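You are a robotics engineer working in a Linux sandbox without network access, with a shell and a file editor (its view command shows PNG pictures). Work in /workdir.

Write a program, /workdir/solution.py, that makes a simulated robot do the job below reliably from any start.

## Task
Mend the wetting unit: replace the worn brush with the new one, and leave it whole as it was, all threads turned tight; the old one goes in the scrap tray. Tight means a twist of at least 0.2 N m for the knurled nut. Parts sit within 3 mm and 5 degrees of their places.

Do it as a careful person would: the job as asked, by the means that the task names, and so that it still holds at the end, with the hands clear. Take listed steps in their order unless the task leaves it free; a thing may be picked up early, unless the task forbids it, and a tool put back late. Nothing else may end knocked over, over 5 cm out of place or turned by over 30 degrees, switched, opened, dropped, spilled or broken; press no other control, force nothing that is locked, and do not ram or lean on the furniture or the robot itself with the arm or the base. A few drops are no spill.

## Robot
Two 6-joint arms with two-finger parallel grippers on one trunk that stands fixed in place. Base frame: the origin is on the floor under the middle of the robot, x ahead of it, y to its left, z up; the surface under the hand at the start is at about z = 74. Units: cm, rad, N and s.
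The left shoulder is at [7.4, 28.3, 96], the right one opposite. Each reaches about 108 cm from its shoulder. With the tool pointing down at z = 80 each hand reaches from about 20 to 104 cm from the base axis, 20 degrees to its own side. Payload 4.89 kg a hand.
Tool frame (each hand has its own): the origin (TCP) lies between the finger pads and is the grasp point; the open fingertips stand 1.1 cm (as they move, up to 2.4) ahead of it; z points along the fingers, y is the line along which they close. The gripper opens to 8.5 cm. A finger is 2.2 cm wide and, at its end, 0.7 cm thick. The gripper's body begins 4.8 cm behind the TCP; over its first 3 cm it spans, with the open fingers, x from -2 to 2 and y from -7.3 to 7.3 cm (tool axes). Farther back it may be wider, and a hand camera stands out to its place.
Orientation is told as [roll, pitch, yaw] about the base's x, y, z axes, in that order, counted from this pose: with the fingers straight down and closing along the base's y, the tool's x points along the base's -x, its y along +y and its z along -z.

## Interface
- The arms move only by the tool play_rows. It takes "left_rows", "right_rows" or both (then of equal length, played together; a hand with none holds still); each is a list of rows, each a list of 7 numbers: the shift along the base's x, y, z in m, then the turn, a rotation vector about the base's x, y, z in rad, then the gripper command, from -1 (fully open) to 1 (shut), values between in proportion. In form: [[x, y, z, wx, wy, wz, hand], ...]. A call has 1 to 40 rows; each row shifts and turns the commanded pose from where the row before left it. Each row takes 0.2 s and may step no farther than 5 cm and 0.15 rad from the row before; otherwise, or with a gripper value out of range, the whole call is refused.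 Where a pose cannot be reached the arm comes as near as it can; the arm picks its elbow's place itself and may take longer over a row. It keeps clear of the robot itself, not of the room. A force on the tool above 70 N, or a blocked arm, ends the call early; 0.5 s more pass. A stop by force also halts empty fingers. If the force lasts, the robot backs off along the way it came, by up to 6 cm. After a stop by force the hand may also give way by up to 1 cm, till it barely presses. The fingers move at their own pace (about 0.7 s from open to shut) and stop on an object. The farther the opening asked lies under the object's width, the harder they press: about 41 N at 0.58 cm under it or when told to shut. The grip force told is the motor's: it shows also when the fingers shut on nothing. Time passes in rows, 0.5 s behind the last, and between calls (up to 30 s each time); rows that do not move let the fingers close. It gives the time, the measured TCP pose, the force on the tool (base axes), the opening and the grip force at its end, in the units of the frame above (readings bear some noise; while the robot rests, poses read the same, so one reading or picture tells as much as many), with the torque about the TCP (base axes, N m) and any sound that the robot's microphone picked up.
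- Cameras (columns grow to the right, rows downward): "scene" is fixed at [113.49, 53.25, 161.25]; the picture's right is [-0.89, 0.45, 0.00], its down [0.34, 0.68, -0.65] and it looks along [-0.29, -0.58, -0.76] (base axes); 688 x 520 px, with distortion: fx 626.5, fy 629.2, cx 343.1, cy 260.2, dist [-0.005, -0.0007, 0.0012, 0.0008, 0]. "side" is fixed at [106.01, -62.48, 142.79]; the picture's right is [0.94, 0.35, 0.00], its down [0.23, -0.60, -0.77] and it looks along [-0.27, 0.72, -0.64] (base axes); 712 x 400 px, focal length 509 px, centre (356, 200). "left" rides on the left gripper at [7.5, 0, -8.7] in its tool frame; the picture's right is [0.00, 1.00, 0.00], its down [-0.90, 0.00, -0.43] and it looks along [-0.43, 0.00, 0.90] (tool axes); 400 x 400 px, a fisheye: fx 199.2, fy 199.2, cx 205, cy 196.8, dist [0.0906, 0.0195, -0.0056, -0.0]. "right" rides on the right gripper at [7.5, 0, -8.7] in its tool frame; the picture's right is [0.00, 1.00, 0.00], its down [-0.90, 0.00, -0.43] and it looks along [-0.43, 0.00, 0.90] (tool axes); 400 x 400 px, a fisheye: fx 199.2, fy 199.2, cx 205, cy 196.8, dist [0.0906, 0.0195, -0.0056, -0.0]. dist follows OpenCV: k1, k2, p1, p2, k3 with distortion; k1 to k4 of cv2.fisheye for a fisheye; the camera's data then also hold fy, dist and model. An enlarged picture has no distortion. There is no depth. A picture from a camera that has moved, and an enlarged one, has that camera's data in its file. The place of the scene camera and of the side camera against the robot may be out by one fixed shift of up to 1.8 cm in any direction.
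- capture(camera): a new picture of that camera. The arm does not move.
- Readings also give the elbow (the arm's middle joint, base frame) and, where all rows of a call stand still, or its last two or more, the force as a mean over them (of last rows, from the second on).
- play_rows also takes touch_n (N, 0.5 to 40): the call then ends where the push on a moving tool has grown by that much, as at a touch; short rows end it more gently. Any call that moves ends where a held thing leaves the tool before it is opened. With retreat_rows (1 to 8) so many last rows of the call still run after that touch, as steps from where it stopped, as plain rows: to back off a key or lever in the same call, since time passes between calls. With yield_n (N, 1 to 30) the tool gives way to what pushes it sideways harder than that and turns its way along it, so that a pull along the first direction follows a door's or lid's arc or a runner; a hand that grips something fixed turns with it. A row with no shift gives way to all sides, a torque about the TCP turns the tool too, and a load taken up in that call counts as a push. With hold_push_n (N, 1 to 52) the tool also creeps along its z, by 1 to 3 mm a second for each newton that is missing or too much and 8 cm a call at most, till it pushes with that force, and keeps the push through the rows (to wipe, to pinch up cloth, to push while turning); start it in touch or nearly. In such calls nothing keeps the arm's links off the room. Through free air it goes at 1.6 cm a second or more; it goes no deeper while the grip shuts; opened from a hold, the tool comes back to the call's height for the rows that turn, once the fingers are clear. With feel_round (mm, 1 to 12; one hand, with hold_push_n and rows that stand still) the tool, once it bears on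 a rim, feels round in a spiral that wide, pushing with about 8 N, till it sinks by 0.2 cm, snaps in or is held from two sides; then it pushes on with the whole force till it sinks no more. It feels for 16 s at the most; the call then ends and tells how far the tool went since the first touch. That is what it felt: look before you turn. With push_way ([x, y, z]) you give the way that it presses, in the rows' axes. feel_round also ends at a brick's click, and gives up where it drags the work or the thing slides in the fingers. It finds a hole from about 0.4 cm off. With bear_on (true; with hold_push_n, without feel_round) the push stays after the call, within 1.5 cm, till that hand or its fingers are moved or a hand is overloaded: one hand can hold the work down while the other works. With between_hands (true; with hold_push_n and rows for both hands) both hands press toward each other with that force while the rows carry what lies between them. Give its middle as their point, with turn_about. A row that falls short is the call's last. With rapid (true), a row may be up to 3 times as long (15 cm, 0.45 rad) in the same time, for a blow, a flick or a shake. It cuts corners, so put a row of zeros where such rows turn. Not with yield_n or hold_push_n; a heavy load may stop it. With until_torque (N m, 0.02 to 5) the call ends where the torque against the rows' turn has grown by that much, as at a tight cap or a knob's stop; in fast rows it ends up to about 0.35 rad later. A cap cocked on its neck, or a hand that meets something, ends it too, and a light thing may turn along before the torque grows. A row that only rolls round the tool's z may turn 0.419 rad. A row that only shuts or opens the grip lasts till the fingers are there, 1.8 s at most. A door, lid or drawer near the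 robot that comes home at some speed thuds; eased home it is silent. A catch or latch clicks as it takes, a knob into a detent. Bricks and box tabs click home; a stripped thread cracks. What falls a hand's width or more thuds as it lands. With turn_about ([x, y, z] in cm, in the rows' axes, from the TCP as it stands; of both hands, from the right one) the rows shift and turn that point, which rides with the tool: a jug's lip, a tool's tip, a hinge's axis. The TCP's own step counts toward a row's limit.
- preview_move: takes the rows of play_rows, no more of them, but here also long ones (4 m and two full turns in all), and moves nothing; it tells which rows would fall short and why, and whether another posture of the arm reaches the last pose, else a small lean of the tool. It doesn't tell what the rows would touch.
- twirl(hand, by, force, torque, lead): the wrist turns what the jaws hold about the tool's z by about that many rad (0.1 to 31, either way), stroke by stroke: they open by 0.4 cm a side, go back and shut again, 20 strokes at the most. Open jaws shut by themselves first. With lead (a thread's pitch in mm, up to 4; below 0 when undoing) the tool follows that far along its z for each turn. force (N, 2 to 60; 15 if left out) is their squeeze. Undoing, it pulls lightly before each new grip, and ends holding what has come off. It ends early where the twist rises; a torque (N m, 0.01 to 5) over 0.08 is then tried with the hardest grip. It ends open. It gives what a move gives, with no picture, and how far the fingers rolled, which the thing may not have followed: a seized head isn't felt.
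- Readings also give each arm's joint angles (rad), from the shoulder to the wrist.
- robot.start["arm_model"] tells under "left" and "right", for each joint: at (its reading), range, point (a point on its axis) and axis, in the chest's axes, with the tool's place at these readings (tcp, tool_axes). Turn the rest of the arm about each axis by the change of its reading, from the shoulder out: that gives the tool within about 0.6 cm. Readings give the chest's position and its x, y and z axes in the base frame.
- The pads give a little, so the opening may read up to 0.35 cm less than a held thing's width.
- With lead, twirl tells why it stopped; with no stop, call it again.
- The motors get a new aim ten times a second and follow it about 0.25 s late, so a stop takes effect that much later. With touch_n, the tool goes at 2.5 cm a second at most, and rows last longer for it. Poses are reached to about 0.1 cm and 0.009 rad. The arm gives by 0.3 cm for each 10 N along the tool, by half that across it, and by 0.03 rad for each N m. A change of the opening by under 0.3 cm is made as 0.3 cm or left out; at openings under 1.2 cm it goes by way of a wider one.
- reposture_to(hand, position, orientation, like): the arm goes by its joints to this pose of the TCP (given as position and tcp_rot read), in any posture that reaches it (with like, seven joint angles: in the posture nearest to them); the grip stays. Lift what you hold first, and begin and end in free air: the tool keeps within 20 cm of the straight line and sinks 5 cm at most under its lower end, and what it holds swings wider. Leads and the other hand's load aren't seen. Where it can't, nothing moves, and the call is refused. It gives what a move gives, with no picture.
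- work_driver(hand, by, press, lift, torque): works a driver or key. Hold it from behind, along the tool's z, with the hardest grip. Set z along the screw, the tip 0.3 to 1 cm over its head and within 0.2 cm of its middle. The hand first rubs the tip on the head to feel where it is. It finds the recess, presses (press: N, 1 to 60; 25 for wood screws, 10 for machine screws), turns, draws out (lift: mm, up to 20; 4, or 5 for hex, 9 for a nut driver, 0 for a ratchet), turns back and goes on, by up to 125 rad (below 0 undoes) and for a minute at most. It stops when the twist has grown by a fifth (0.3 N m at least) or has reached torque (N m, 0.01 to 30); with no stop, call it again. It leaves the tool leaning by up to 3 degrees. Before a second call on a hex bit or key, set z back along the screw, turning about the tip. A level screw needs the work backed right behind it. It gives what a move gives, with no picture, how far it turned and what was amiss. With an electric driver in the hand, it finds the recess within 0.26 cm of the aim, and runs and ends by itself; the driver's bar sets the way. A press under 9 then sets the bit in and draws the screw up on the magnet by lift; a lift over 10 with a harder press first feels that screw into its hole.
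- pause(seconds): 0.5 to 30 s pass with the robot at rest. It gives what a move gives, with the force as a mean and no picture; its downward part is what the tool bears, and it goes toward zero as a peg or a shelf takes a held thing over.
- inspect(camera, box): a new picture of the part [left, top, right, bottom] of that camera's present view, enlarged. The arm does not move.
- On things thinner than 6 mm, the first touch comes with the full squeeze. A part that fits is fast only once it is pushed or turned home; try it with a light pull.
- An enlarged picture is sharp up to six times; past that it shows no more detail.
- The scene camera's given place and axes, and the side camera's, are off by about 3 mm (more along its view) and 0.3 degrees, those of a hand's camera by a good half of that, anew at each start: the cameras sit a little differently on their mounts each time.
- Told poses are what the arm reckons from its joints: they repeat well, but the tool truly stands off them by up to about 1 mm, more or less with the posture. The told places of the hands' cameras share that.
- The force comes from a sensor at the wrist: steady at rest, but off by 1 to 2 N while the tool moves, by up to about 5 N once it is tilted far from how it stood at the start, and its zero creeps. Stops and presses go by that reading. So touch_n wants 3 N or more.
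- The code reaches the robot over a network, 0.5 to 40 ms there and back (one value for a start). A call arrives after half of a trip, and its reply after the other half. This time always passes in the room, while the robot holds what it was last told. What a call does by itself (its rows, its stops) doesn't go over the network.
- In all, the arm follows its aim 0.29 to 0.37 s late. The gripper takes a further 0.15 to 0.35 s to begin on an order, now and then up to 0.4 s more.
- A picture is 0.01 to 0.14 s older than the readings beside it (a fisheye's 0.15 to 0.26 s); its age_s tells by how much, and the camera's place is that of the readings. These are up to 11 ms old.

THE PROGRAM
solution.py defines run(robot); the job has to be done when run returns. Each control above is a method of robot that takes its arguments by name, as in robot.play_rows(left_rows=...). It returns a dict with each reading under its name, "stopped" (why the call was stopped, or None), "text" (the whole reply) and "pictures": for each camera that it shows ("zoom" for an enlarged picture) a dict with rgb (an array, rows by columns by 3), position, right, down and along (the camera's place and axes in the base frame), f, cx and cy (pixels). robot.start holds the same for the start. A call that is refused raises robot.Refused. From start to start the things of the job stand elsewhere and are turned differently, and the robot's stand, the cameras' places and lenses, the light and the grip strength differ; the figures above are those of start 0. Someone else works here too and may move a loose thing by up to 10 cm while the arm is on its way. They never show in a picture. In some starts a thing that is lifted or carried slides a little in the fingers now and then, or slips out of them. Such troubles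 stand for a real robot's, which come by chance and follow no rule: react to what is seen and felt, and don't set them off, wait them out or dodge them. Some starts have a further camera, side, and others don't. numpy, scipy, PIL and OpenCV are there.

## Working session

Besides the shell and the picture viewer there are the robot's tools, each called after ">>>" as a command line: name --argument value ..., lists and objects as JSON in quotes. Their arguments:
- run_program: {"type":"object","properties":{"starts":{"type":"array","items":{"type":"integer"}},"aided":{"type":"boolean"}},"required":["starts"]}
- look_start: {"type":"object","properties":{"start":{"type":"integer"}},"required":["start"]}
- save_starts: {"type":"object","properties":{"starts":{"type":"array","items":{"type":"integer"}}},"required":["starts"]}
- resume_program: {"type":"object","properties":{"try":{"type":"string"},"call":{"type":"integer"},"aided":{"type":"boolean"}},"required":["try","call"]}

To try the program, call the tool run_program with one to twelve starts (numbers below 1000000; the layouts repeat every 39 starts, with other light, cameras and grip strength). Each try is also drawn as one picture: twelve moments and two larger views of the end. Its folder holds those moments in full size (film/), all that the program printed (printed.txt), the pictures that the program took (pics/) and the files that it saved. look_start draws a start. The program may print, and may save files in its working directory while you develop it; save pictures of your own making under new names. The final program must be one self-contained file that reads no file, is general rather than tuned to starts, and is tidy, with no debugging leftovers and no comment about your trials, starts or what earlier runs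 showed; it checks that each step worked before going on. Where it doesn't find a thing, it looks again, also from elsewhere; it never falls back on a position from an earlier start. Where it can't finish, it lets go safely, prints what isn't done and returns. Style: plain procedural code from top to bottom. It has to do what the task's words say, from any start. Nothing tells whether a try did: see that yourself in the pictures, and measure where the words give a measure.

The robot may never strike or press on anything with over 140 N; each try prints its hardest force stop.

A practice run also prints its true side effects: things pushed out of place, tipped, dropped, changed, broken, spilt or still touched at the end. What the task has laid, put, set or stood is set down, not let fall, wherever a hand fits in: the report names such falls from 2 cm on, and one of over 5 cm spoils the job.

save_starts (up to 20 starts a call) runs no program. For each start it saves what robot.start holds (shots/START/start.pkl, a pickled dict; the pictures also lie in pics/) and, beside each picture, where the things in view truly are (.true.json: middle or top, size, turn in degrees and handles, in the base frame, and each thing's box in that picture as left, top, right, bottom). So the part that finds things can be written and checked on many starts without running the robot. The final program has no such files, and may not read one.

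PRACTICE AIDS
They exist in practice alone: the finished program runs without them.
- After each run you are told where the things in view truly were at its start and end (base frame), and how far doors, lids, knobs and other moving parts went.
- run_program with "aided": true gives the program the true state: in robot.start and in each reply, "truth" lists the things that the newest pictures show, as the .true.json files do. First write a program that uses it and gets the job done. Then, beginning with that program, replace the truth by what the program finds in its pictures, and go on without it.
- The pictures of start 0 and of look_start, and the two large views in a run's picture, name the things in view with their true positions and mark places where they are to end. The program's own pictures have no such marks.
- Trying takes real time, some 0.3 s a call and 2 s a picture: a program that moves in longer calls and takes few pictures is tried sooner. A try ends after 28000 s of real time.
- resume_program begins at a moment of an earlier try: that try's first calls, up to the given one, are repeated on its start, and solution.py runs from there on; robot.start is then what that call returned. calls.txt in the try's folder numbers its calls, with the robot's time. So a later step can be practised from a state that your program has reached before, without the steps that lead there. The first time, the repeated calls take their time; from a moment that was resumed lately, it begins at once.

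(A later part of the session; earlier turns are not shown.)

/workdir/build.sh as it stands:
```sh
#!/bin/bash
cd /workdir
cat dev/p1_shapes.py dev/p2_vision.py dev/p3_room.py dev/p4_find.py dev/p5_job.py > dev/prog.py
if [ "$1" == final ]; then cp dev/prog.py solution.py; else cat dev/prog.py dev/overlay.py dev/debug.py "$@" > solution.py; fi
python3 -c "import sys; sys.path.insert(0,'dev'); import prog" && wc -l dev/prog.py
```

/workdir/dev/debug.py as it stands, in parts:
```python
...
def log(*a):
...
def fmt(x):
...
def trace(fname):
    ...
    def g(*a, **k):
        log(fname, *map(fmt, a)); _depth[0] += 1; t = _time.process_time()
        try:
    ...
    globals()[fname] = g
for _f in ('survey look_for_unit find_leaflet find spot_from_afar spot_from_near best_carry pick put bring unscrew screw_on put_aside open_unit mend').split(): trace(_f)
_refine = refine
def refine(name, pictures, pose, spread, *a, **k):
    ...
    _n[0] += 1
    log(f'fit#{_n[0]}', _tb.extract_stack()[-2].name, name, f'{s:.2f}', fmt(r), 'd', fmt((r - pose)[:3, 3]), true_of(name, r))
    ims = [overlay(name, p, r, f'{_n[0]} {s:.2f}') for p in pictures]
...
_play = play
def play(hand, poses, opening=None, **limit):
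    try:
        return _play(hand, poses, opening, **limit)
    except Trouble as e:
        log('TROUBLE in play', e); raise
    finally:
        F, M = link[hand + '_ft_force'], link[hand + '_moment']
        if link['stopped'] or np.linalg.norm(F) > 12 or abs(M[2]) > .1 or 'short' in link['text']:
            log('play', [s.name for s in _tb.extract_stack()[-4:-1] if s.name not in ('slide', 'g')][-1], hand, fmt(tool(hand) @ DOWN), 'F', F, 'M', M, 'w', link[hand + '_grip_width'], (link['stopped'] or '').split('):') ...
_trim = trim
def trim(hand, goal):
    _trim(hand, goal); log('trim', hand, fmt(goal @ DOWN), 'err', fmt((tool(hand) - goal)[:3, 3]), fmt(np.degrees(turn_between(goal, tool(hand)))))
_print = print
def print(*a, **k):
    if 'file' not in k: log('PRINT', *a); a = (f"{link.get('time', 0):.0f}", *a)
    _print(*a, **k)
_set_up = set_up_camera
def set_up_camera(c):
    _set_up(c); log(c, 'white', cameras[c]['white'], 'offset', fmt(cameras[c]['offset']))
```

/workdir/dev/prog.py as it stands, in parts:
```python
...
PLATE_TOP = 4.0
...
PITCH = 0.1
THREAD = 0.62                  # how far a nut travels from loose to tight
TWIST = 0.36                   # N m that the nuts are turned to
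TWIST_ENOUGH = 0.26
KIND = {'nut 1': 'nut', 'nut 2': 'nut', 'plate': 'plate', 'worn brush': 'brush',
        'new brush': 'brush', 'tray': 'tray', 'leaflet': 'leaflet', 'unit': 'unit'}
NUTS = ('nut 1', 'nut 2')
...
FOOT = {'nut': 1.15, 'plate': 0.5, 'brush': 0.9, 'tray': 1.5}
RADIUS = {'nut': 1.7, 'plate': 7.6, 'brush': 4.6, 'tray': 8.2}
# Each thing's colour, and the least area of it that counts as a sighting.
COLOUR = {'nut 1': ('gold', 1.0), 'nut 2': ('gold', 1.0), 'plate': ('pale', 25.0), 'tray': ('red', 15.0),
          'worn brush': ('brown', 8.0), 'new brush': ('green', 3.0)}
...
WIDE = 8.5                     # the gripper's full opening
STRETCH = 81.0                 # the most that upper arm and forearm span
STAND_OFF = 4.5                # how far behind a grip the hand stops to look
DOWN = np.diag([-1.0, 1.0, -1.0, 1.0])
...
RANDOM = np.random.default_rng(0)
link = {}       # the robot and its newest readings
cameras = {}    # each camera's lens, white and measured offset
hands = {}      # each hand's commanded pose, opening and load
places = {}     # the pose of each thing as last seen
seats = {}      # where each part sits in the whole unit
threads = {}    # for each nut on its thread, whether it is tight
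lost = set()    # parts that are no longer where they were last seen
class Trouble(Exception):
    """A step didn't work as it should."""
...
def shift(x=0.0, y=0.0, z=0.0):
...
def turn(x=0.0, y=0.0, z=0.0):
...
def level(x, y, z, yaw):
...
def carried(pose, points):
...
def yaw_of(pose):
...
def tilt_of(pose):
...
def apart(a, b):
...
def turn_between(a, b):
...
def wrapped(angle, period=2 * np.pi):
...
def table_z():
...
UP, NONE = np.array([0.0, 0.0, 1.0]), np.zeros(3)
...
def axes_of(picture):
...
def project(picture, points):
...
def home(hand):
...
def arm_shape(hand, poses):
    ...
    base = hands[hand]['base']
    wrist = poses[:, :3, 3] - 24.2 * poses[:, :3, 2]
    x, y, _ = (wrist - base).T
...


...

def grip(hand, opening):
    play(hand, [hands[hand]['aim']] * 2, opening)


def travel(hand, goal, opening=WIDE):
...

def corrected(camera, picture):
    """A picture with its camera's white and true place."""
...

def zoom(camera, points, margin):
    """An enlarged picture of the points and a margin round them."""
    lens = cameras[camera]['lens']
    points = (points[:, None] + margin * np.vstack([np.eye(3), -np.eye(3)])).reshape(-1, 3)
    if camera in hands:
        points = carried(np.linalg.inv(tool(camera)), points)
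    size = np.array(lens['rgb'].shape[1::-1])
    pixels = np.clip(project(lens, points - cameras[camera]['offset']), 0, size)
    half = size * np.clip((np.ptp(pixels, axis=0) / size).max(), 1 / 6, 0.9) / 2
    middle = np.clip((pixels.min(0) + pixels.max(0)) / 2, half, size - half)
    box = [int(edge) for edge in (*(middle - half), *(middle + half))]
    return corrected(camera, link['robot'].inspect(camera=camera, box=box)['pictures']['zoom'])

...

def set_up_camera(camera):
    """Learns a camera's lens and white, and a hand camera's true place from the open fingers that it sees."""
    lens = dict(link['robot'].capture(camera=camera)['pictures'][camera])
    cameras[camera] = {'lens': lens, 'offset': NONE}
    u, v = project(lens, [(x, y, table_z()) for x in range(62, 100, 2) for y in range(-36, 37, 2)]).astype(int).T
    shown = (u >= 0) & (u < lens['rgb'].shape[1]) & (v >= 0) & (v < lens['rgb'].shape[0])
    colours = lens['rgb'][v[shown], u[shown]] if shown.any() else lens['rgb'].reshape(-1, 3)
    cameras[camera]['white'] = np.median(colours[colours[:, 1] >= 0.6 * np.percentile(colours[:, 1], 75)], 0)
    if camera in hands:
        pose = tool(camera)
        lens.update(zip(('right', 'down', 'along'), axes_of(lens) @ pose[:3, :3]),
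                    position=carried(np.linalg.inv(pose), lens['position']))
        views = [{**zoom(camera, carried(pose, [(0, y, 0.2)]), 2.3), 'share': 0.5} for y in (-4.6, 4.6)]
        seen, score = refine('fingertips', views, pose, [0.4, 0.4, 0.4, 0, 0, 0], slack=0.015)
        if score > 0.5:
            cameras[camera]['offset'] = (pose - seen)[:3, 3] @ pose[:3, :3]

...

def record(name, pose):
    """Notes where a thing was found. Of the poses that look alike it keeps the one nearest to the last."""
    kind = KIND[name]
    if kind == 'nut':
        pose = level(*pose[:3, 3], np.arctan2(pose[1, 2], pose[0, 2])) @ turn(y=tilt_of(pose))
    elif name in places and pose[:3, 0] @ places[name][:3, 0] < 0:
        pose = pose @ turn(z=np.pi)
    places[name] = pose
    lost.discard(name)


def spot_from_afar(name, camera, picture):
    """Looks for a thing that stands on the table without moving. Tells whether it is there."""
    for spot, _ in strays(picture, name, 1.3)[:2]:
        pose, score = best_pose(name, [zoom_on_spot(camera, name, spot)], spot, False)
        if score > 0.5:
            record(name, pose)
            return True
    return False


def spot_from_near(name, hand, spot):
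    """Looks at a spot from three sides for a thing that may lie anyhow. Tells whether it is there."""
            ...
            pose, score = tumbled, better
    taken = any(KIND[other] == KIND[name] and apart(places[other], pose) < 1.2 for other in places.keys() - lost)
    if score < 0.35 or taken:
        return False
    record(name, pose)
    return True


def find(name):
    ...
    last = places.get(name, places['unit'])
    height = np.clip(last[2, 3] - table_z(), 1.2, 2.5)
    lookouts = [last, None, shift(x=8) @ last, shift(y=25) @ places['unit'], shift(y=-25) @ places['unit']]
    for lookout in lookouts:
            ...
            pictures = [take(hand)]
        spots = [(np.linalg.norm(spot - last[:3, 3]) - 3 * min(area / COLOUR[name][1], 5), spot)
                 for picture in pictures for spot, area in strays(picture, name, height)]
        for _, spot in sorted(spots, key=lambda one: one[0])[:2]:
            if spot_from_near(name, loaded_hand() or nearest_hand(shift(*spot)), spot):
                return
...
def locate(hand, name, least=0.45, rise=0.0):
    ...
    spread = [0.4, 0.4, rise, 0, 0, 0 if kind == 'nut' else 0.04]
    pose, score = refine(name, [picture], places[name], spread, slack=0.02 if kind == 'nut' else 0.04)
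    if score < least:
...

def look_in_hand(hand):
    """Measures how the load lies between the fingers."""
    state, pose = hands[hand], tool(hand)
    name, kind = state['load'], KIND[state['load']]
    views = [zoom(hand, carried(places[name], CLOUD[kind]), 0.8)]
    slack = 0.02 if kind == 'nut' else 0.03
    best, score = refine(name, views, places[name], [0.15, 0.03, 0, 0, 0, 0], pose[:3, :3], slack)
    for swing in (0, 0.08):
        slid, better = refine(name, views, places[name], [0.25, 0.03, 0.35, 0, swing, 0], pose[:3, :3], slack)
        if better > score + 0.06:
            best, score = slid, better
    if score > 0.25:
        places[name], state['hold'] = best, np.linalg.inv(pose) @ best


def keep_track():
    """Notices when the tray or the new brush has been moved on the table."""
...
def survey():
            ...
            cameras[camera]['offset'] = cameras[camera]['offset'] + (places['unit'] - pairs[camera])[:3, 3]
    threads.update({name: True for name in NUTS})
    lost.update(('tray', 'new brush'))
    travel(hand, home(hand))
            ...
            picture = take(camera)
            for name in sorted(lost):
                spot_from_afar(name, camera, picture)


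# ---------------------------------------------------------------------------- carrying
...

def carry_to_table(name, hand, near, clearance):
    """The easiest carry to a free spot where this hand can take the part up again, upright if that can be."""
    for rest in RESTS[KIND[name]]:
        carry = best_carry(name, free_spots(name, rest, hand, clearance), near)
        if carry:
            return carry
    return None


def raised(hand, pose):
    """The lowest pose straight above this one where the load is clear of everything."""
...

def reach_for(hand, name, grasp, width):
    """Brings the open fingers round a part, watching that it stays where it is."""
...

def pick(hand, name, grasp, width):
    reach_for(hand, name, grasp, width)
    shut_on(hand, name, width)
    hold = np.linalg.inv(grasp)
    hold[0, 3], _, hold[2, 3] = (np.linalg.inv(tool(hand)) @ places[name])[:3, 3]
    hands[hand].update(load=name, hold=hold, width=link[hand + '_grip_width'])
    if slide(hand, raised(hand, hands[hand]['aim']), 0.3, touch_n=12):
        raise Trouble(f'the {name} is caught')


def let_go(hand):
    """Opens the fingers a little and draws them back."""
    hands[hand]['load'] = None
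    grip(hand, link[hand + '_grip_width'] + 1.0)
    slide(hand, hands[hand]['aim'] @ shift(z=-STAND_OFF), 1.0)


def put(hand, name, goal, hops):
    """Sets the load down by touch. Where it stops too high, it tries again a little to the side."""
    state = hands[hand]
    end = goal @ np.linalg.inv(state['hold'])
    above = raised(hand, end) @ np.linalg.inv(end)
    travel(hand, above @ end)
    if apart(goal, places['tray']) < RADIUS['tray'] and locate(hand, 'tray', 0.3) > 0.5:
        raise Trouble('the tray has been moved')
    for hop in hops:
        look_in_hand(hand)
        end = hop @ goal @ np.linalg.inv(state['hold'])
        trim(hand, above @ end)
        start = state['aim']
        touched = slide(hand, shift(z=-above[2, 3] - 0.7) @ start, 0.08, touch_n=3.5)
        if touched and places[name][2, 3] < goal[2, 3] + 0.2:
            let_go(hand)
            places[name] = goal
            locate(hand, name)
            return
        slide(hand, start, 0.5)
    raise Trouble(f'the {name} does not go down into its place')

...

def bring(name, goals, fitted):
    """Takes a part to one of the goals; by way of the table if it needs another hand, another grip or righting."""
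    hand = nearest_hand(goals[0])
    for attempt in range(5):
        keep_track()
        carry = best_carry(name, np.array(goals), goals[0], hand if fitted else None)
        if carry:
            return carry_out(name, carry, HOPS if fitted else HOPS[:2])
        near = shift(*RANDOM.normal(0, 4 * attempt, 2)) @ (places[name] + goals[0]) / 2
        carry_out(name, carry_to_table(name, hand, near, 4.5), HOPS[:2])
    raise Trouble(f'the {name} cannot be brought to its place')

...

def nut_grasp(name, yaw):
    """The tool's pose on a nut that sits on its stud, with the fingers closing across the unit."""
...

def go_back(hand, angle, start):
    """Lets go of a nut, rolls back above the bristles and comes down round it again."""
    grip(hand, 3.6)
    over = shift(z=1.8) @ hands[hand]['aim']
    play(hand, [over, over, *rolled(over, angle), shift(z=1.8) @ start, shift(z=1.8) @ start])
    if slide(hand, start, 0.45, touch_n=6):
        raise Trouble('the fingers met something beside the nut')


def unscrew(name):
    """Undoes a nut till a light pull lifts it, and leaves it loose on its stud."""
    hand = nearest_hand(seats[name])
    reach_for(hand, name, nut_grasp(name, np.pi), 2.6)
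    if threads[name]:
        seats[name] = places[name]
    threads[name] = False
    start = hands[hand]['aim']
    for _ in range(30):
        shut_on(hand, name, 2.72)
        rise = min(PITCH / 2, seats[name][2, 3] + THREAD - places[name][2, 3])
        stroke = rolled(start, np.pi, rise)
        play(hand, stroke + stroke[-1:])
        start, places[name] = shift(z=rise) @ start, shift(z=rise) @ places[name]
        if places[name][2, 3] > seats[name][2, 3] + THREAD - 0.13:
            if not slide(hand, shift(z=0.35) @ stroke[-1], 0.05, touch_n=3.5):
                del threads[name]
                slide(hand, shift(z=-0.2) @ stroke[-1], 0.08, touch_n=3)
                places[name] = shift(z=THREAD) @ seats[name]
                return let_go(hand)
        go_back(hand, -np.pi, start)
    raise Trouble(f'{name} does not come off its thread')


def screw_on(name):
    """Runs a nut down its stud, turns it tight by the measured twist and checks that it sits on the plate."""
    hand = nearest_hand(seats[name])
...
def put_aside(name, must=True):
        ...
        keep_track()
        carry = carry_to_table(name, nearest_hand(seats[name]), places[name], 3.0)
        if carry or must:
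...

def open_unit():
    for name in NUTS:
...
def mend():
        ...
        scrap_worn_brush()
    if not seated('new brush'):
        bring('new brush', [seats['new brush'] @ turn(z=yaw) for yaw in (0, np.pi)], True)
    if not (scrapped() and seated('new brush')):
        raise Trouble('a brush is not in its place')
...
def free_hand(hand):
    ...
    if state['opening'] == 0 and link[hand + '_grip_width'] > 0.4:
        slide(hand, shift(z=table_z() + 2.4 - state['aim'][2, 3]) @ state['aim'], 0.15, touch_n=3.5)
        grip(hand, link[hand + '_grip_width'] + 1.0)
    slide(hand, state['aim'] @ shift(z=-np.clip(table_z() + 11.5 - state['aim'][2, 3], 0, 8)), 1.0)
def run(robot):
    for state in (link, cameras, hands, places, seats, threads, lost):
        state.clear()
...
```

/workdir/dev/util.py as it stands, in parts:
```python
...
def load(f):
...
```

```bash
cd /workdir && python3 - <<'E'
import sys,pickle; sys.path.insert(0,'dev')
from prog import *
D=pickle.load(open('runs/014_start0/D.pkl','rb')); G=D[0][1]; q0=D[0][3]
f=lambda v:' '.join(f'{x:3.0f}' for x in v)
for tag,a,m,q in D: print(tag,'|',f((a-G)[:3,3]*100),'|',f((m-G)[:3,3]*100),'|',f(turn_between(G,a)*1000),'|',f(turn_between(G,m)*1000),'|',f(np.delete(q-q0,2)*1000))
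E
```

```text
0 |   0   0   0 |  -5  -1  -1 |   0   0   0 |   2  -0  -0 |   0   0   0   0   0   0
tx |   0   0   0 |  -6   0   2 |   0   0   0 |   2   0   2 |   0   0   0   0   0   0
tx |   3   0   0 |  -6   0   2 |   0   0   0 |   2   0   2 |   0   0   0   0   0   0
tx |   6   0   0 |   1  -1   4 |   0   0   0 |   2   0   2 |   0   1  -4  -1   0  -1
tx |   9   0   0 |   1  -1   5 |   0   0   0 |   2   0   2 |   0   1  -4  -1   0  -1
tx |  12   0   0 |   6   7   2 |   0   0   0 |   2   0   2 |   1   5  -9  -3   0   0
tx |  15   0   0 |  15   0   3 |   0   0   0 |   2   0   2 |   0   6 -14  -7   0  -1
tx |  18   0   0 |  15   0   5 |   0   0   0 |   2   0   2 |   0   6 -14  -7   0  -1
tx |  21   0   0 |  15   0   4 |   0   0   0 |   2   0   2 |   0   6 -14  -7   0  -1
tx |  15   0   0 |  15   0   4 |   0   0   0 |   2   0   2 |   0   6 -14  -7   0  -1
tx |   9   0   0 |   7   5   3 |   0   0   0 |   2   0   2 |   1   5  -9  -3   0   0
tx |   3   0   0 |   0  -3   6 |   0   0   0 |   2   0   2 |   0   1  -4  -1   0  -1
ty |   0   0   0 |  -8   2   4 |   0   0   0 |   2   0   2 |   1   0   0   0   0   0
ty |   0   3   0 |  -7   2   5 |   0   0   0 |   2   0   2 |   0   0   0   0   0   0
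ty |   0   6   0 |  -7   2   5 |   0   0   0 |   2   0   2 |   0   0   0   0   0   0
ty |   0   9   0 |  -3  11   5 |   0   0   0 |   2   0   2 |   1   1  -5  -1   0   0
ty |   0  12   0 |  -3  10   6 |   0   0   0 |   2   0   2 |   1   1  -5  -1   0   0
ty |   0  15   0 |  -3  10   6 |   0   0   0 |   2   0   2 |   1   1  -5  -1   0   0
ty |   0  18   0 |  -3  10   6 |   0   0   0 |   2   0   2 |   1   1  -5  -1   0   0
ty |   0  21   0 |   2  20   3 |   0   0   0 |   2   0   2 |   3   5 -11  -5   0   2
ty |   0  24   0 |  -7  22   5 |   0   0   0 |   2   0   2 |   3   1  -5  -3   0   2
ty |   0  27   0 |  -7  22   3 |   0   0   0 |   2   0   2 |   3   3  -5  -3   0   2
ty |   0  21   0 |  -7  22   3 |   0   0   0 |   2   0   2 |   3   3  -5  -3   0   2
ty |   0  15   0 |  -4  13   4 |   0   0   0 |   2   0   2 |   1   1  -5  -1   0   2
ty |   0   9   0 |  -5  14   4 |   0   0   0 |   2   0   2 |   1   1  -5  -1   0   2
ty |   0   3   0 | -10   6   4 |   0   0   0 |   2   0   2 |   1   0   0   0   0   0
wx |   0   0   0 |   1   0   5 |   0   0   0 |   2   0   2 |   0   1  -5  -1   0   0
wx |  -2   0   0 |   1   0   6 |  -0   1  -0 |   2   0   2 |   0   1  -5  -1   0   0
wx |  -5   0   0 |  -9   5   7 |  -0   2   0 |   2   0   2 |   1   0   0   0   0   0
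wx |  -7   0   0 |  -9   5   7 |  -0   3  -0 |   2   0   2 |   1   0   0   0   0   0
wx | -10   0   0 | -15  -3   6 |  -0   4  -0 |   2   0   2 |   0  -4   5   2   0   0
wx | -12   0   0 | -14  -3   7 |  -0   5  -0 |   2   0   2 |   0  -4   5   2   0   0
wx | -15   0   0 | -14  -3   7 |  -0   6  -0 |   2   0   2 |   0  -4   5   2   0   0
wx | -17   0   0 | -17   2  -2 |  -0   7   0 |  -0   9   2 |   1   3 -11 -14   0   0
wx | -19   0   0 | -17   1  -2 |  -0   8  -0 |  -0   9   2 |   1   3  -9 -14   0   0
wx | -15   0   0 | -17   1  -2 |  -0   6  -0 |  -0   9   2 |   1   3  -9 -14   0   0
wx | -10   0   0 |  -7  -2  -4 |  -0   4  -0 |  -0   9   2 |   0   6 -14 -15   0   0
wx |  -5   0   0 |  -6  -2  -2 |  -0   2   0 |  -0   9   2 |   0   6 -14 -15   0   0
wx |   0   0   0 |   3   4   4 |   0   0   0 |  -5  -0   2 |   3   5 -11  -7   7   2
wy |   0   0   0 |   6   0   2 |   0   0   0 |  -3  -0   2 |   1   6 -12  -7   5   2
wy |   0   2   0 |   6   0   3 |   1   0   0 |  -3  -0   2 |   1   6 -12  -7   5   2
wy |   0   5   0 |   0   1   3 |   2   0   0 |   2  -2  -0 |   1   0   0   4   0   0
wy |   0   7   0 |  -2   2   3 |   3   0   0 |   4  -3   2 |   0  -2   3   6   0   0
wy |   0  10   0 |  -2   2   2 |   4   0   0 |   4  -3   2 |   0  -2   3   6   0   0
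wy |   0  12   0 |   2  10   2 |   5   0   0 |   4  -3   2 |   1   1  -2   4   0   0
wy |   0  15   0 |   2  10   3 |   6   0   0 |   4  -3   2 |   1   1  -2   4   0   0
wy |   0  17   0 |   2  10   2 |   7   0   0 |   4  -3   2 |   1   1  -2   4   0   0
wy |   0  19   0 |   4  11   3 |   8   0   0 |   7   2   2 |   0   5 -11  -7  -5   0
wy |   0  15   0 |   3  10   2 |   6   0   0 |   7   4   2 |   0   6 -12  -8  -7  -1
wy |   0  10   0 |   3  10   3 |   4   0   0 |   7   4   2 |   0   6 -12  -8  -7  -1
wy |   0   5   0 |  -5   1   2 |   2   0   0 |   3  -4   2 |   0  -2   5   7  -2   0
wy |   0   0   0 |  -4   2   2 |   0   0   0 |   3  -4   2 |   0  -2   5   7   0   0
yaw |   0   0   0 |  -4   2   2 |   0   0   0 |   3  -4   2 |   0  -2   5   7   0   0
yaw |   0   0   0 |  -4   2   2 |   0   0  -2 |   3  -4   2 |   0  -2   5   7   0   0
yaw |   0   0   0 |  -4   2   2 |   0   0  -3 |   3  -4   2 |   0  -2   5   7   0   0
yaw |   0   0   0 |  -4   2   2 |   0   0  -5 |   3  -4   2 |   0  -2   5   7   0   0
yaw |   0   0   0 |   5  -3   1 |   0   0  -6 |   4  -3  -7 |   0   0   0   4  -2   7
yaw |   0   0   0 |   5  -3   1 |   0   0  -8 |   4  -3  -7 |   0   0   0   6   0   7
yaw |   0   0   0 |   5  -3   1 |   0   0  -9 |   4  -3  -7 |   0   0   0   6   0   7
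yaw |   0   0   0 |   5  -3   1 |   0   0 -10 |   4  -3  -7 |   0   0   0   6   0   7
yaw |   0   0   0 |   5  -3   1 |   0   0  -8 |   4  -3  -7 |   0   0   0   6   0   7
yaw |   0   0   0 |   5  -3   1 |   0   0  -5 |   4  -3  -7 |   0   0   0   6   0   7
yaw |   0   0   0 |   5  -3   1 |   0   0  -2 |   4  -3  -7 |   0   0   0   6   0   7
```

```bash
cd /workdir && cat > ed.py <<'E'
import re,glob
FILES=sorted(glob.glob('/workdir/dev/p[0-9]_*.py'))
def rep(a,b):
    hits=[f for f in FILES if a in open(f).read()]
    assert len(hits)==1 and open(hits[0]).read().count(a)==1,(len(hits),a)
    s=open(hits[0]).read(); open(hits[0],'w').write(s.replace(a,b))
def fn(name,new):
    for f in FILES:
        s=open(f).read(); m=re.search(r'^def '+name+r'\(.*?(?=\n\n\n|\n*\Z)',s,re.S|re.M)
        if m:
            new=new.strip('\n')
            open(f,'w').write(s[:m.start()]+new+s[m.end():] if new else s[:m.start()]+s[m.end()+3:]); return
    raise KeyError(name)
E
python3 - <<'E'
import sys; sys.path.insert(0,'/workdir')
from ed import *
fn('play','''
def play(hand, poses, opening=None, **limit):
    """Leads the tool through the poses. Tells whether the given limit on touch or torque stopped it."""
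    state, stopped = hands[hand], None
    if opening is not None:
        state['opening'] = min(opening, WIDE)
    while poses and not stopped:
        rows = [[*(b - a)[:3, 3] / 100, *turn_between(a, b), 1 - 2 * state['opening'] / WIDE]
                for a, b in zip([state['aim'], *poses], poses[:40])]
        link.update(link['robot'].play_rows(**{hand + '_rows': np.round(rows, 8).tolist()}, **limit))
        stopped = link['stopped']
        state['aim'], poses = tool(hand) if stopped else poses[:40][-1], poses[40:]
    name = state['load']
    if name:
        places[name] = tool(hand) @ state['hold']
        if abs(link[hand + '_grip_width'] - state['width']) > 0.3 or 'left the tool' in (stopped or ''):
            state['load'] = None
            lost.add(name)
            raise Trouble(f'the {name} slipped from the fingers')
    if stopped and 'asked' not in stopped:
        raise Trouble(stopped)
    return bool(stopped)
''')
fn('slide','''
def slide(hand, goal, step=2.0):
    """Moves straight to a pose and comes to rest."""
    play(hand, through([pose_numbers(hand, pose) for pose in (hands[hand]['aim'], goal)], step) + [goal])


def feel(hand, start, way, step, force):
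    """Moves from the start along a way till the tool meets this force. Tells whether it did."""
    length = np.linalg.norm(way)
    touched = play(hand, [shift(*way * part) @ start for part in np.linspace(0, 1, int(length / step) + 2)],
                   touch_n=force)
    if touched:
        hands[hand]['aim'] = shift(*way * ((tool(hand) - start)[:3, 3] @ way) / length ** 2) @ start
    return touched
''')
fn('grip','''
def grip(hand, opening):
    play(hand, [hands[hand]['aim']], opening)
''')
fn('trim','''
def trimmed(hand):
    """The present aim, with the wrist making up for the coarse steps in which the arm swings sideways."""
    aim = hands[hand]['aim']
    outward = (aim[:3, 3] - hands[hand]['base']) * [1, 1, 0]
    outward /= np.linalg.norm(outward)
    angle = (aim - tool(hand))[:3, 3] @ np.cross(UP, outward) / WRIST
    return aim @ shift(z=-WRIST) @ turn(*angle * outward @ aim[:3, :3]) @ shift(z=WRIST)
''')
rep("poses[:, :3, 3] - 24.2 * poses","poses[:, :3, 3] - WRIST * poses")
rep("STAND_OFF = 4.5 ","WRIST = 24.2                   # from the wrist's middle to the TCP\nSTAND_OFF = 4.5 ")
fn('corrected','''
def mounted(picture, pose):
    """The place and axes of a picture's camera, carried by a pose."""
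    return dict(zip(('right', 'down', 'along'), axes_of(picture) @ pose[:3, :3].T),
                position=carried(pose, picture['position']))


def corrected(camera, picture):
    """A picture with its camera's white and measured place."""
    lens = cameras[camera]
    return {**picture, **mounted(lens, tool(camera) if camera in hands else np.eye(4)), 'white': lens['white']}
''')
fn('zoom','''
def zoom(camera, points, margin):
    """An enlarged picture of the points and a margin round them."""
    lens = corrected(camera, cameras[camera])
    size = np.array(lens['rgb'].shape[1::-1])
    pixels = project(lens, points[:, None] + margin * np.vstack([np.eye(3), -np.eye(3)]))
    pixels = np.clip(pixels.reshape(-1, 2), 0, size)
    half = size * np.clip((np.ptp(pixels, axis=0) / size).max(), 1 / 6, 0.9) / 2
    middle = np.clip((pixels.min(0) + pixels.max(0)) / 2, half, size - half)
    box = [int(edge) for edge in (*(middle - half), *(middle + half))]
    return corrected(camera, link['robot'].inspect(camera=camera, box=box)['pictures']['zoom'])
''')
fn('set_up_camera','''
def set_up_camera(camera):
    """Learns a camera's lens and white, and a hand camera's place on the tool from the open fingers."""
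    lens = cameras[camera] = dict(link['robot'].capture(camera=camera)['pictures'][camera])
    u, v = project(lens, [(x, y, table_z()) for x in range(62, 100, 2) for y in range(-36, 37, 2)]).astype(int).T
    shown = (u >= 0) & (u < lens['rgb'].shape[1]) & (v >= 0) & (v < lens['rgb'].shape[0])
    colours = lens['rgb'][v[shown], u[shown]] if shown.any() else lens['rgb'].reshape(-1, 3)
    lens['white'] = np.median(colours[colours[:, 1] >= 0.6 * np.percentile(colours[:, 1], 75)], 0)
    if camera in hands:
        pose = tool(camera)
        lens.update(mounted(lens, np.linalg.inv(pose)))
        views = [{**zoom(camera, carried(pose, [(0, y, 0.2)]), 2.3), 'share': 0.5} for y in (-4.6, 4.6)]
        seen, score = refine('fingertips', views, pose, [0.4, 0.4, 0.4, 0, 0, 0], slack=0.015)
        if score > 0.5:
            lens.update(mounted(lens, np.linalg.inv(seen) @ pose))
''')
fn('spot_from_afar','''
def spot_from_afar(name, camera, picture):
    """Looks for a thing that stands on the table without moving. Tells whether it is there."""
    for spot in likely_spots(name, [picture]):
        pose, score = best_pose(name, [zoom_on_spot(camera, name, spot)], spot, False)
        if score > 0.5 and record(name, pose):
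            return True
    return False
''')
fn('record','''
def record(name, pose):
    """Notes where a thing was found, unless its twin is there. Of poses that look alike it keeps the nearest."""
    kind = KIND[name]
    if any(KIND[other] == kind and apart(places[other], pose) < 1.2 for other in places.keys() - lost):
        return False
    if kind == 'nut':
        pose = level(*pose[:3, 3], np.arctan2(pose[1, 2], pose[0, 2])) @ turn(y=tilt_of(pose))
    elif name in places and pose[:3, 0] @ places[name][:3, 0] < 0:
        pose = pose @ turn(z=np.pi)
    places[name] = pose
    lost.discard(name)
    return True


def likely_spots(name, pictures):
    """The two places where a lost thing most likely is, by its colour and by where it was last."""
    last = places.get(name, places['unit'])[:3, 3]
    spots = [(np.linalg.norm(spot - last) - 5 * min(area / COLOUR[name][1], 5), spot) for picture in pictures
             for spot, area in strays(picture, name, np.clip(last[2] - table_z(), 1.3, 2.5))]
    return [spot for _, spot in sorted(spots, key=lambda one: one[0])[:2]]
''')
rep('''    taken = any(KIND[other] == KIND[name] and apart(places[other], pose) < 1.2 for other in places.keys() - lost)
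    if score < 0.35 or taken:
        return False
    record(name, pose)
    return True
''','''    return score > 0.35 and record(name, pose)
''')
rep('''    height = np.clip(last[2, 3] - table_z(), 1.2, 2.5)
''','')
rep('''        spots = [(np.linalg.norm(spot - last[:3, 3]) - 3 * min(area / COLOUR[name][1], 5), spot)
                 for picture in pictures for spot, area in strays(picture, name, height)]
        for _, spot in sorted(spots, key=lambda one: one[0])[:2]:
''','''        for spot in likely_spots(name, pictures):
''')
fn('look_in_hand','''
def look_in_hand(hand):
    """Measures how the load lies between the fingers: as it was gripped, slid, swung or far off centre."""
    state, pose = hands[hand], tool(hand)
    name, kind = state['load'], KIND[state['load']]
    views = [zoom(hand, carried(places[name], CLOUD[kind]), 0.8)]
    best, score = None, 0.25
    for along, out, swing in ((0.15, 0, 0), (0.25, 0.35, 0), (0.25, 0.35, 0.08), (0.4 * RADIUS[kind], 0.4, 0.2)):
        seen, better = refine(name, views, places[name], [along, 0, out, 0, swing, 0], pose[:3, :3], SLACK[kind])
        if better > score + 0.06:
            best, score = seen, better
    if best is None:
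        raise Trouble(f'the {name} does not show between the fingers')
    places[name], state['hold'] = best, np.linalg.inv(pose) @ best
''')
rep("slack=0.02 if kind == 'nut' else 0.04)","slack=SLACK[kind])")
rep("# Each thing's colour","SLACK = {'nut': 0.02, 'plate': 0.03, 'brush': 0.03, 'tray': 0.06}\n# Each thing's colour")
fn('keep_track','''
def over_unit(points, margin=0.0):
    return (np.abs(carried(np.linalg.inv(places['unit']), points)[..., :2]) < np.add((8.5, 5.1), margin)).all(-1).any()


def on_unit(name):
    return over_unit(carried(places[name], CLOUD[KIND[name]]))


def keep_track():
    """Notices by their colours when things that stand on the table have been moved."""
    picture = take('scene')
    for name in ('tray', 'new brush', *NUTS):
        if name in lost or on_unit(name) or places[name][2, 3] > table_z() + FOOT[KIND[name]] + 0.3:
            continue
        if any(np.linalg.norm(spot - places[name][:3, 3]) < 11 + RADIUS[KIND[name]] and not over_unit(spot, 2.5)
               for spot, _ in strays(picture, name, 1.3)):
            lost.add(name)
            if not spot_from_afar(name, 'scene', picture):
                find(name)
''')
fn('survey','''
def measure_unit(hand, spread, slack):
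    """The unit's pose from a close look at its nuts."""
    up = shift(z=PLATE_TOP + FOOT['nut'])
    views = [{**zoom(hand, carried(seats[name], CLOUD['nut']), 0.7 + 2 * spread), 'share': 0.5} for name in NUTS]
    pose, score = refine('both nuts', views, places['unit'] @ up, [spread, spread, spread / 2, 0, 0, spread / 20],
                         slack=slack)
    if score < 0.4:
        raise Trouble('the nuts of the wetting unit do not show from close by')
    return pose @ np.linalg.inv(up)


def survey():
    """Measures the unit from close by, and finds the tray and the new brush."""
    places.clear()
    pairs = look_for_unit()
    assemble_at(places['unit'])
    hand = nearest_hand(places['unit'])
    stand_over(hand, places['unit'][:3, 3], 19)
    assemble_at(measure_unit(hand, 1.5, 0.05))
    seen = []
    for yaw in (0, np.pi):
        travel(hand, places['unit'] @ level(0, 0, 11.5, yaw) @ DOWN)
        seen.append(measure_unit(hand, 0.2, SLACK['nut']))
    assemble_at(level(*sum(seen)[:3, 3] / 2, yaw_of(sum(seen))))
    for camera in pairs.keys() - hands.keys():
        if apart(pairs[camera], places['unit']) < 5:
            cameras[camera].update(mounted(cameras[camera], shift(*(places['unit'] - pairs[camera])[:3, 3])))
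    threads.update({name: True for name in NUTS})
    lost.update(('tray', 'new brush'))
    travel(hand, home(hand))
    for camera in cameras:
        if lost:
            picture = take(camera)
            for name in sorted(lost):
                spot_from_afar(name, camera, picture)
''')
fn('carry_to_table','''
def carry_to_table(name, hand, near, clearance):
    """The easiest carry to a free spot where this hand can take the part up again, upright if that can be."""
    near = shift(*RANDOM.normal(0, link['doubt'], 2)) @ near
    for rest in RESTS[KIND[name]]:
        carry = best_carry(name, free_spots(name, rest, hand, clearance), near)
        if carry:
            return carry
    return None
''')
fn('raised','''
def rise_to_clear(hand, pose):
    """How far above this pose the load is clear of everything."""
    around = surroundings()
    return next((rise for rise in np.arange(1.25, 7.0, 0.25)
                 if room(hand, shift(z=rise) @ pose, hands[hand]['width'], around) > 0.9), 4.0)
''')
fn('shut_on','''
def check_grip(hand, name, width):
    if abs(link[hand + '_grip_width'] - width) > 0.3:
        lost.add(name)
        raise Trouble(f'the fingers did not get the {name}')
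''')
fn('reach_for','''
def stand_before(hand, name, grasp, opening):
    """Brings the open hand to just before a part and sees whether that is still there."""
    travel(hand, places[name] @ grasp @ shift(z=-STAND_OFF), opening)
    if locate(hand, name) > 1.0:
        raise Trouble(f'the {name} has been moved')


def move_in(hand, name, pose):
    """Brings the open fingers from just before a part to either side of it."""
    slide(hand, pose @ shift(z=0.5 - STAND_OFF))
    if feel(hand, trimmed(hand), pose[:3, 2] * (STAND_OFF - 0.5), 0.45, 6):
        lost.add(name)
        raise Trouble(f'the fingers met something on their way to the {name}')


def take_hold(hand, name, grasp):
    hold = np.linalg.inv(grasp)
    hold[0, 3], _, hold[2, 3] = (np.linalg.inv(tool(hand)) @ places[name])[:3, 3]
    hands[hand].update(load=name, hold=hold, width=link[hand + '_grip_width'])
''')
fn('pick','''
def pick(hand, name, grasp, width):
    stand_before(hand, name, grasp, width + 1.0)
    move_in(hand, name, places[name] @ grasp)
    grip(hand, 0.0)
    check_grip(hand, name, width)
    take_hold(hand, name, grasp)
    start = hands[hand]['aim']
    if feel(hand, start, UP * rise_to_clear(hand, start), 0.3, 12):
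        slide(hand, start, 0.3)
        let_go(hand)
        lost.add(name)
        raise Trouble(f'the {name} is caught')
''')
rep("slide(hand, hands[hand]['aim'] @ shift(z=-STAND_OFF), 1.0)","slide(hand, hands[hand]['aim'] @ shift(z=-STAND_OFF), 1.5)")
fn('put','''
def put(hand, name, goal, hops):
    """Sets the load down by touch. Where it stops too high, it tries again a little to the side."""
    state = hands[hand]
    end = goal @ np.linalg.inv(state['hold'])
    rise = rise_to_clear(hand, end)
    travel(hand, shift(z=rise) @ end)
    if apart(goal, places['tray']) < 5 and locate(hand, 'tray', 0.3) > 0.6:
        raise Trouble('the tray has been moved')
    for hop in hops:
        look_in_hand(hand)
        slide(hand, shift(z=rise - 0.4) @ hop @ goal @ np.linalg.inv(state['hold']))
        start = trimmed(hand)
        if feel(hand, start, -UP * (rise + 0.4), 0.1, 3.5) and places[name][2, 3] < goal[2, 3] + 0.25:
            let_go(hand)
            places[name] = goal
            locate(hand, name)
            return
        slide(hand, shift(z=0.4) @ start, 0.5)
    raise Trouble(f'the {name} does not go down into its place')
''')
fn('bring','''
def bring(name, goals, fitted):
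    """Takes a part to one of the goals; by way of the table if it needs another hand, another grip or righting."""
    hand = fitters[name] if fitted else nearest_hand(goals[0])
    for _ in range(4):
        carry = best_carry(name, np.array(goals), goals[0], hand if fitted else None)
        if carry:
            return carry_out(name, carry, HOPS if fitted else HOPS[:2])
        carry_out(name, carry_to_table(name, hand, (places[name] + goals[0]) / 2, 4.5), HOPS[:2])
    raise Trouble(f'the {name} cannot be brought to its place')
''')
rep("threads = {} ","fitters = {}    # the hand that has measured each seat and works at it\nthreads = {} ")
rep("    threads.update({name: True for name in NUTS})\n","    fitters.update({name: nearest_hand(seat) if name in NUTS else hand for name, seat in seats.items()})\n    threads.update({name: True for name in NUTS})\n")
rep("places, seats, threads, lost)","places, seats, fitters, threads, lost)")
fn('nut_grasp','''
NUT_GRASP = shift(z=1.65) @ DOWN
''')
fn('go_back','''
def go_back(hand, angle, start):
    """Lets go of a nut, rolls back above the bristles and comes down round it again."""
    aim = hands[hand]['aim']
    over = shift(z=1.8) @ aim
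    play(hand, [aim, over, over, *rolled(over, angle), shift(z=1.0) @ start, start], 3.5)
''')
fn('unscrew','''
def unscrew(name):
    """Undoes a nut till it follows a light pull, and lifts it off its stud."""
    hand, grasp = fitters[name], turn(z=np.pi) @ NUT_GRASP
    places[name] = level(*places[name][:3, 3], yaw_of(places['unit']))
    stand_before(hand, name, grasp, 3.6)
    if threads[name]:
        seats[name] = places[name]
    move_in(hand, name, places[name] @ grasp)
    threads[name] = False
    start = hands[hand]['aim']
    for _ in range(30):
        weight = link[hand + '_ft_force'][2]
        rise = min(PITCH / 2, seats[name][2, 3] + THREAD - places[name][2, 3])
        stroke = rolled(start, np.pi)
        pulled = shift(z=rise + 0.22) @ stroke[-1]
        play(hand, [start, *stroke, pulled], 0.0)
        check_grip(hand, name, 2.7)
        start, places[name] = shift(z=rise) @ start, shift(z=rise) @ places[name]
        if link[hand + '_ft_force'][2] > weight - 3 and not feel(hand, pulled, UP * 0.4, 0.07, 5):
            del threads[name]
            hands[hand].update(load=name, hold=np.linalg.inv(NUT_GRASP), width=link[hand + '_grip_width'])
            return slide(hand, shift(z=1.5) @ pulled, 0.4)
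        go_back(hand, -np.pi, start)
    raise Trouble(f'the {name} does not come off its thread')
''')
fn('screw_on','''
def tighten(hand, zero):
    """Turns the gripped nut on in small steps. Gives the twist that two readings have borne out."""
    twists = [0.0, 0.0]
    while sorted(twists)[-2] < TWIST and len(twists) < (18 if max(twists) > 0.1 else 6):
        play(hand, [hands[hand]['aim'] @ turn(z=0.05)] * 2)
        twists.append(link[hand + '_moment'][2] - zero)
    return sorted(twists)[-2]


def screw_on(name):
    """Runs a nut down its stud, turns it tight by the measured twist and checks that it sits on the plate."""
    hand, left = fitters[name], THREAD
    places[name] = shift(z=left) @ seats[name]
    travel(hand, places[name] @ NUT_GRASP @ shift(z=-STAND_OFF), 3.6)
    move_in(hand, name, places[name] @ NUT_GRASP)
    threads[name] = False
    start = hands[hand]['aim']
    for _ in range(30):
        zero = link[hand + '_moment'][2]
        pressed = shift(z=-0.14) @ start
        stiff = play(hand, [start, pressed, *rolled(pressed, -np.pi, 0.085 if left < 0.1 else 0.4)], 0.0,
                     until_torque=0.15)
        check_grip(hand, name, 2.7)
        twist = tighten(hand, zero) if stiff or link[hand + '_moment'][2] - zero > 0.15 else 0.0
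        if twist >= TWIST_ENOUGH:
            break
        sink = min(PITCH / 2, left)
        start, left = shift(z=-sink) @ start, left - sink
        go_back(hand, wrapped(yaw_of(start) - yaw_of(hands[hand]['aim']) - 2) + 2, start)
    grip(hand, 3.2)
    slide(hand, shift(z=STAND_OFF) @ hands[hand]['aim'], 1.5)
    places[name] = seats[name]
    locate(hand, name, rise=0.25)
    if twist < TWIST_ENOUGH or not seated(name):
        raise Trouble(f'the {name} is not tight on the plate')
    threads[name] = True
    print(f'The {name} is tight at {twist:.2f} N m.')
''')
fn('rolled','''
def rolled(start, angle, step=0.4):
    """The poses of a roll about the tool's own axis, counter-clockwise as seen from above."""
    return [start @ turn(z=-part) for part in np.linspace(0, angle, int(abs(angle) / step) + 2)[1:]]
''')
rep('''def take_hold(hand, name, grasp):
    hold = np.linalg.inv(grasp)
    hold[0, 3], _, hold[2, 3] = (np.linalg.inv(tool(hand)) @ places[name])[:3, 3]
    hands[hand].update(load=name, hold=hold, width=link[hand + '_grip_width'])


''','')
rep("    take_hold(hand, name, grasp)\n",'''    hold = np.linalg.inv(grasp)
    hold[0, 3], _, hold[2, 3] = (np.linalg.inv(tool(hand)) @ places[name])[:3, 3]
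    hands[hand].update(load=name, hold=hold, width=link[hand + '_grip_width'])
''')
rep("carry_to_table(name, nearest_hand(seats[name]), places[name], 3.0)","carry_to_table(name, fitters[name], places[name], 3.0)")
rep("        slide(hand, shift(z=table_z() + 2.4 - state['aim'][2, 3]) @ state['aim'], 0.15, touch_n=3.5)\n","        feel(hand, state['aim'], UP * (table_z() + 2.3 - state['aim'][2, 3]), 0.15, 3.5)\n")
rep('''    if not seated('new brush'):
        bring(''','''    if not seated('new brush'):
        keep_track()
        bring(''')
rep('''    for name in sorted(lost):
        find(name)
    if not (scr''','''    for name in sorted(lost):
        find(name)
    set_load_down()
    if not (scr''')
rep('''def open_unit():''','''def set_load_down():
    hand = loaded_hand()
    if hand:
        name = hands[hand]['load']
        carry_out(name, carry_to_table(name, hand, places[name], 3.0), HOPS[:2])


def open_unit():''')
s=open('/workdir/dev/debug.py').read()
a=s.index('_trim = trim'); b=s.index('_print = print')
s=s[:a]+s[b:]
s=s.replace("'offset', fmt(cameras[c]['offset'])","'at', fmt(cameras[c]['position'])")
s=s.replace("    log(f'fit#","    who = _tb.extract_stack()[-2].name\n    if who == 'look_in_hand' and spread[2] > 0:\n        _T['alt'] = _T.get('alt', '') + f' {s:.2f}' + fmt((r - pose)[:3, 3]) + f't{np.degrees(tilt_of(r)):.1f}'\n        if spread[4] > .1: log('   alt', _T.pop('alt'))\n        return r, s\n    if who == '<genexpr>':\n        _T['g'] = not _T.get('g')\n        if not _T['g'] and s < _T['s'] + .02: return r, s\n        _T['s'] = s\n    log(f'fit#")
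s=s.replace("        log(fname, *map(fmt, a))","        if fname in ('pick', 'screw_on', 'find', 'put_aside', 'unscrew', 'bring', 'put'): save_state()\n        log(fname, f'@{_calls[0]}', *map(fmt, a))")
s+='''
import pickle as _pk, base64 as _b64
_calls = [0]
class _Counted:
    def __init__(self, robot): self._r = robot; self.start = robot.start; self.Refused = robot.Refused
    def __getattr__(self, k):
        f = getattr(self._r, k)
        def g(**kw):
            _calls[0] += 1
            return f(**kw)
        return g
def save_state():
    cams = {c: {**v, 'rgb': v['rgb'].shape} for c, v in cameras.items()}
    _pk.dump((cams, hands, places, seats, fitters, threads, lost, {k: v for k, v in link.items() if k.startswith(('left', 'right'))}), open(f'state{_calls[0]:04d}.pkl', 'wb'))
def load_state(robot, blob, n):
    for d, v in zip((cameras, hands, places, seats, fitters, threads, lost, link), _pk.loads(_b64.b64decode(blob))): d.update(v)
    for v in cameras.values(): v['rgb'] = np.zeros(v['rgb'], np.uint8)
    link.update(robot.start, robot=_Counted(robot), doubt=0.0); _calls[0] = n
_run = run
def run(robot): _run(_Counted(robot))
'''
open('/workdir/dev/debug.py','w').write(s)
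E
cat > dev/x2.py <<'E'

def mend():
    survey()
    for n in sorted(lost): find(n)
    log('RESULT', {k: fmt(v) for k, v in places.items() if k in ('leaflet','unit')})
    U = places['unit']; h = nearest_hand(places['new brush'])
    spot = places['new brush'][:3,3].copy(); lost.add('new brush'); spot_from_near('new brush', h, spot)
    carry_out('new brush', carry_to_table('new brush', fitters['plate'], U, 4.5), HOPS[:2])
def undone(): return []
E
./build.sh dev/x2.py
```

```text
1282 dev/prog.py
```

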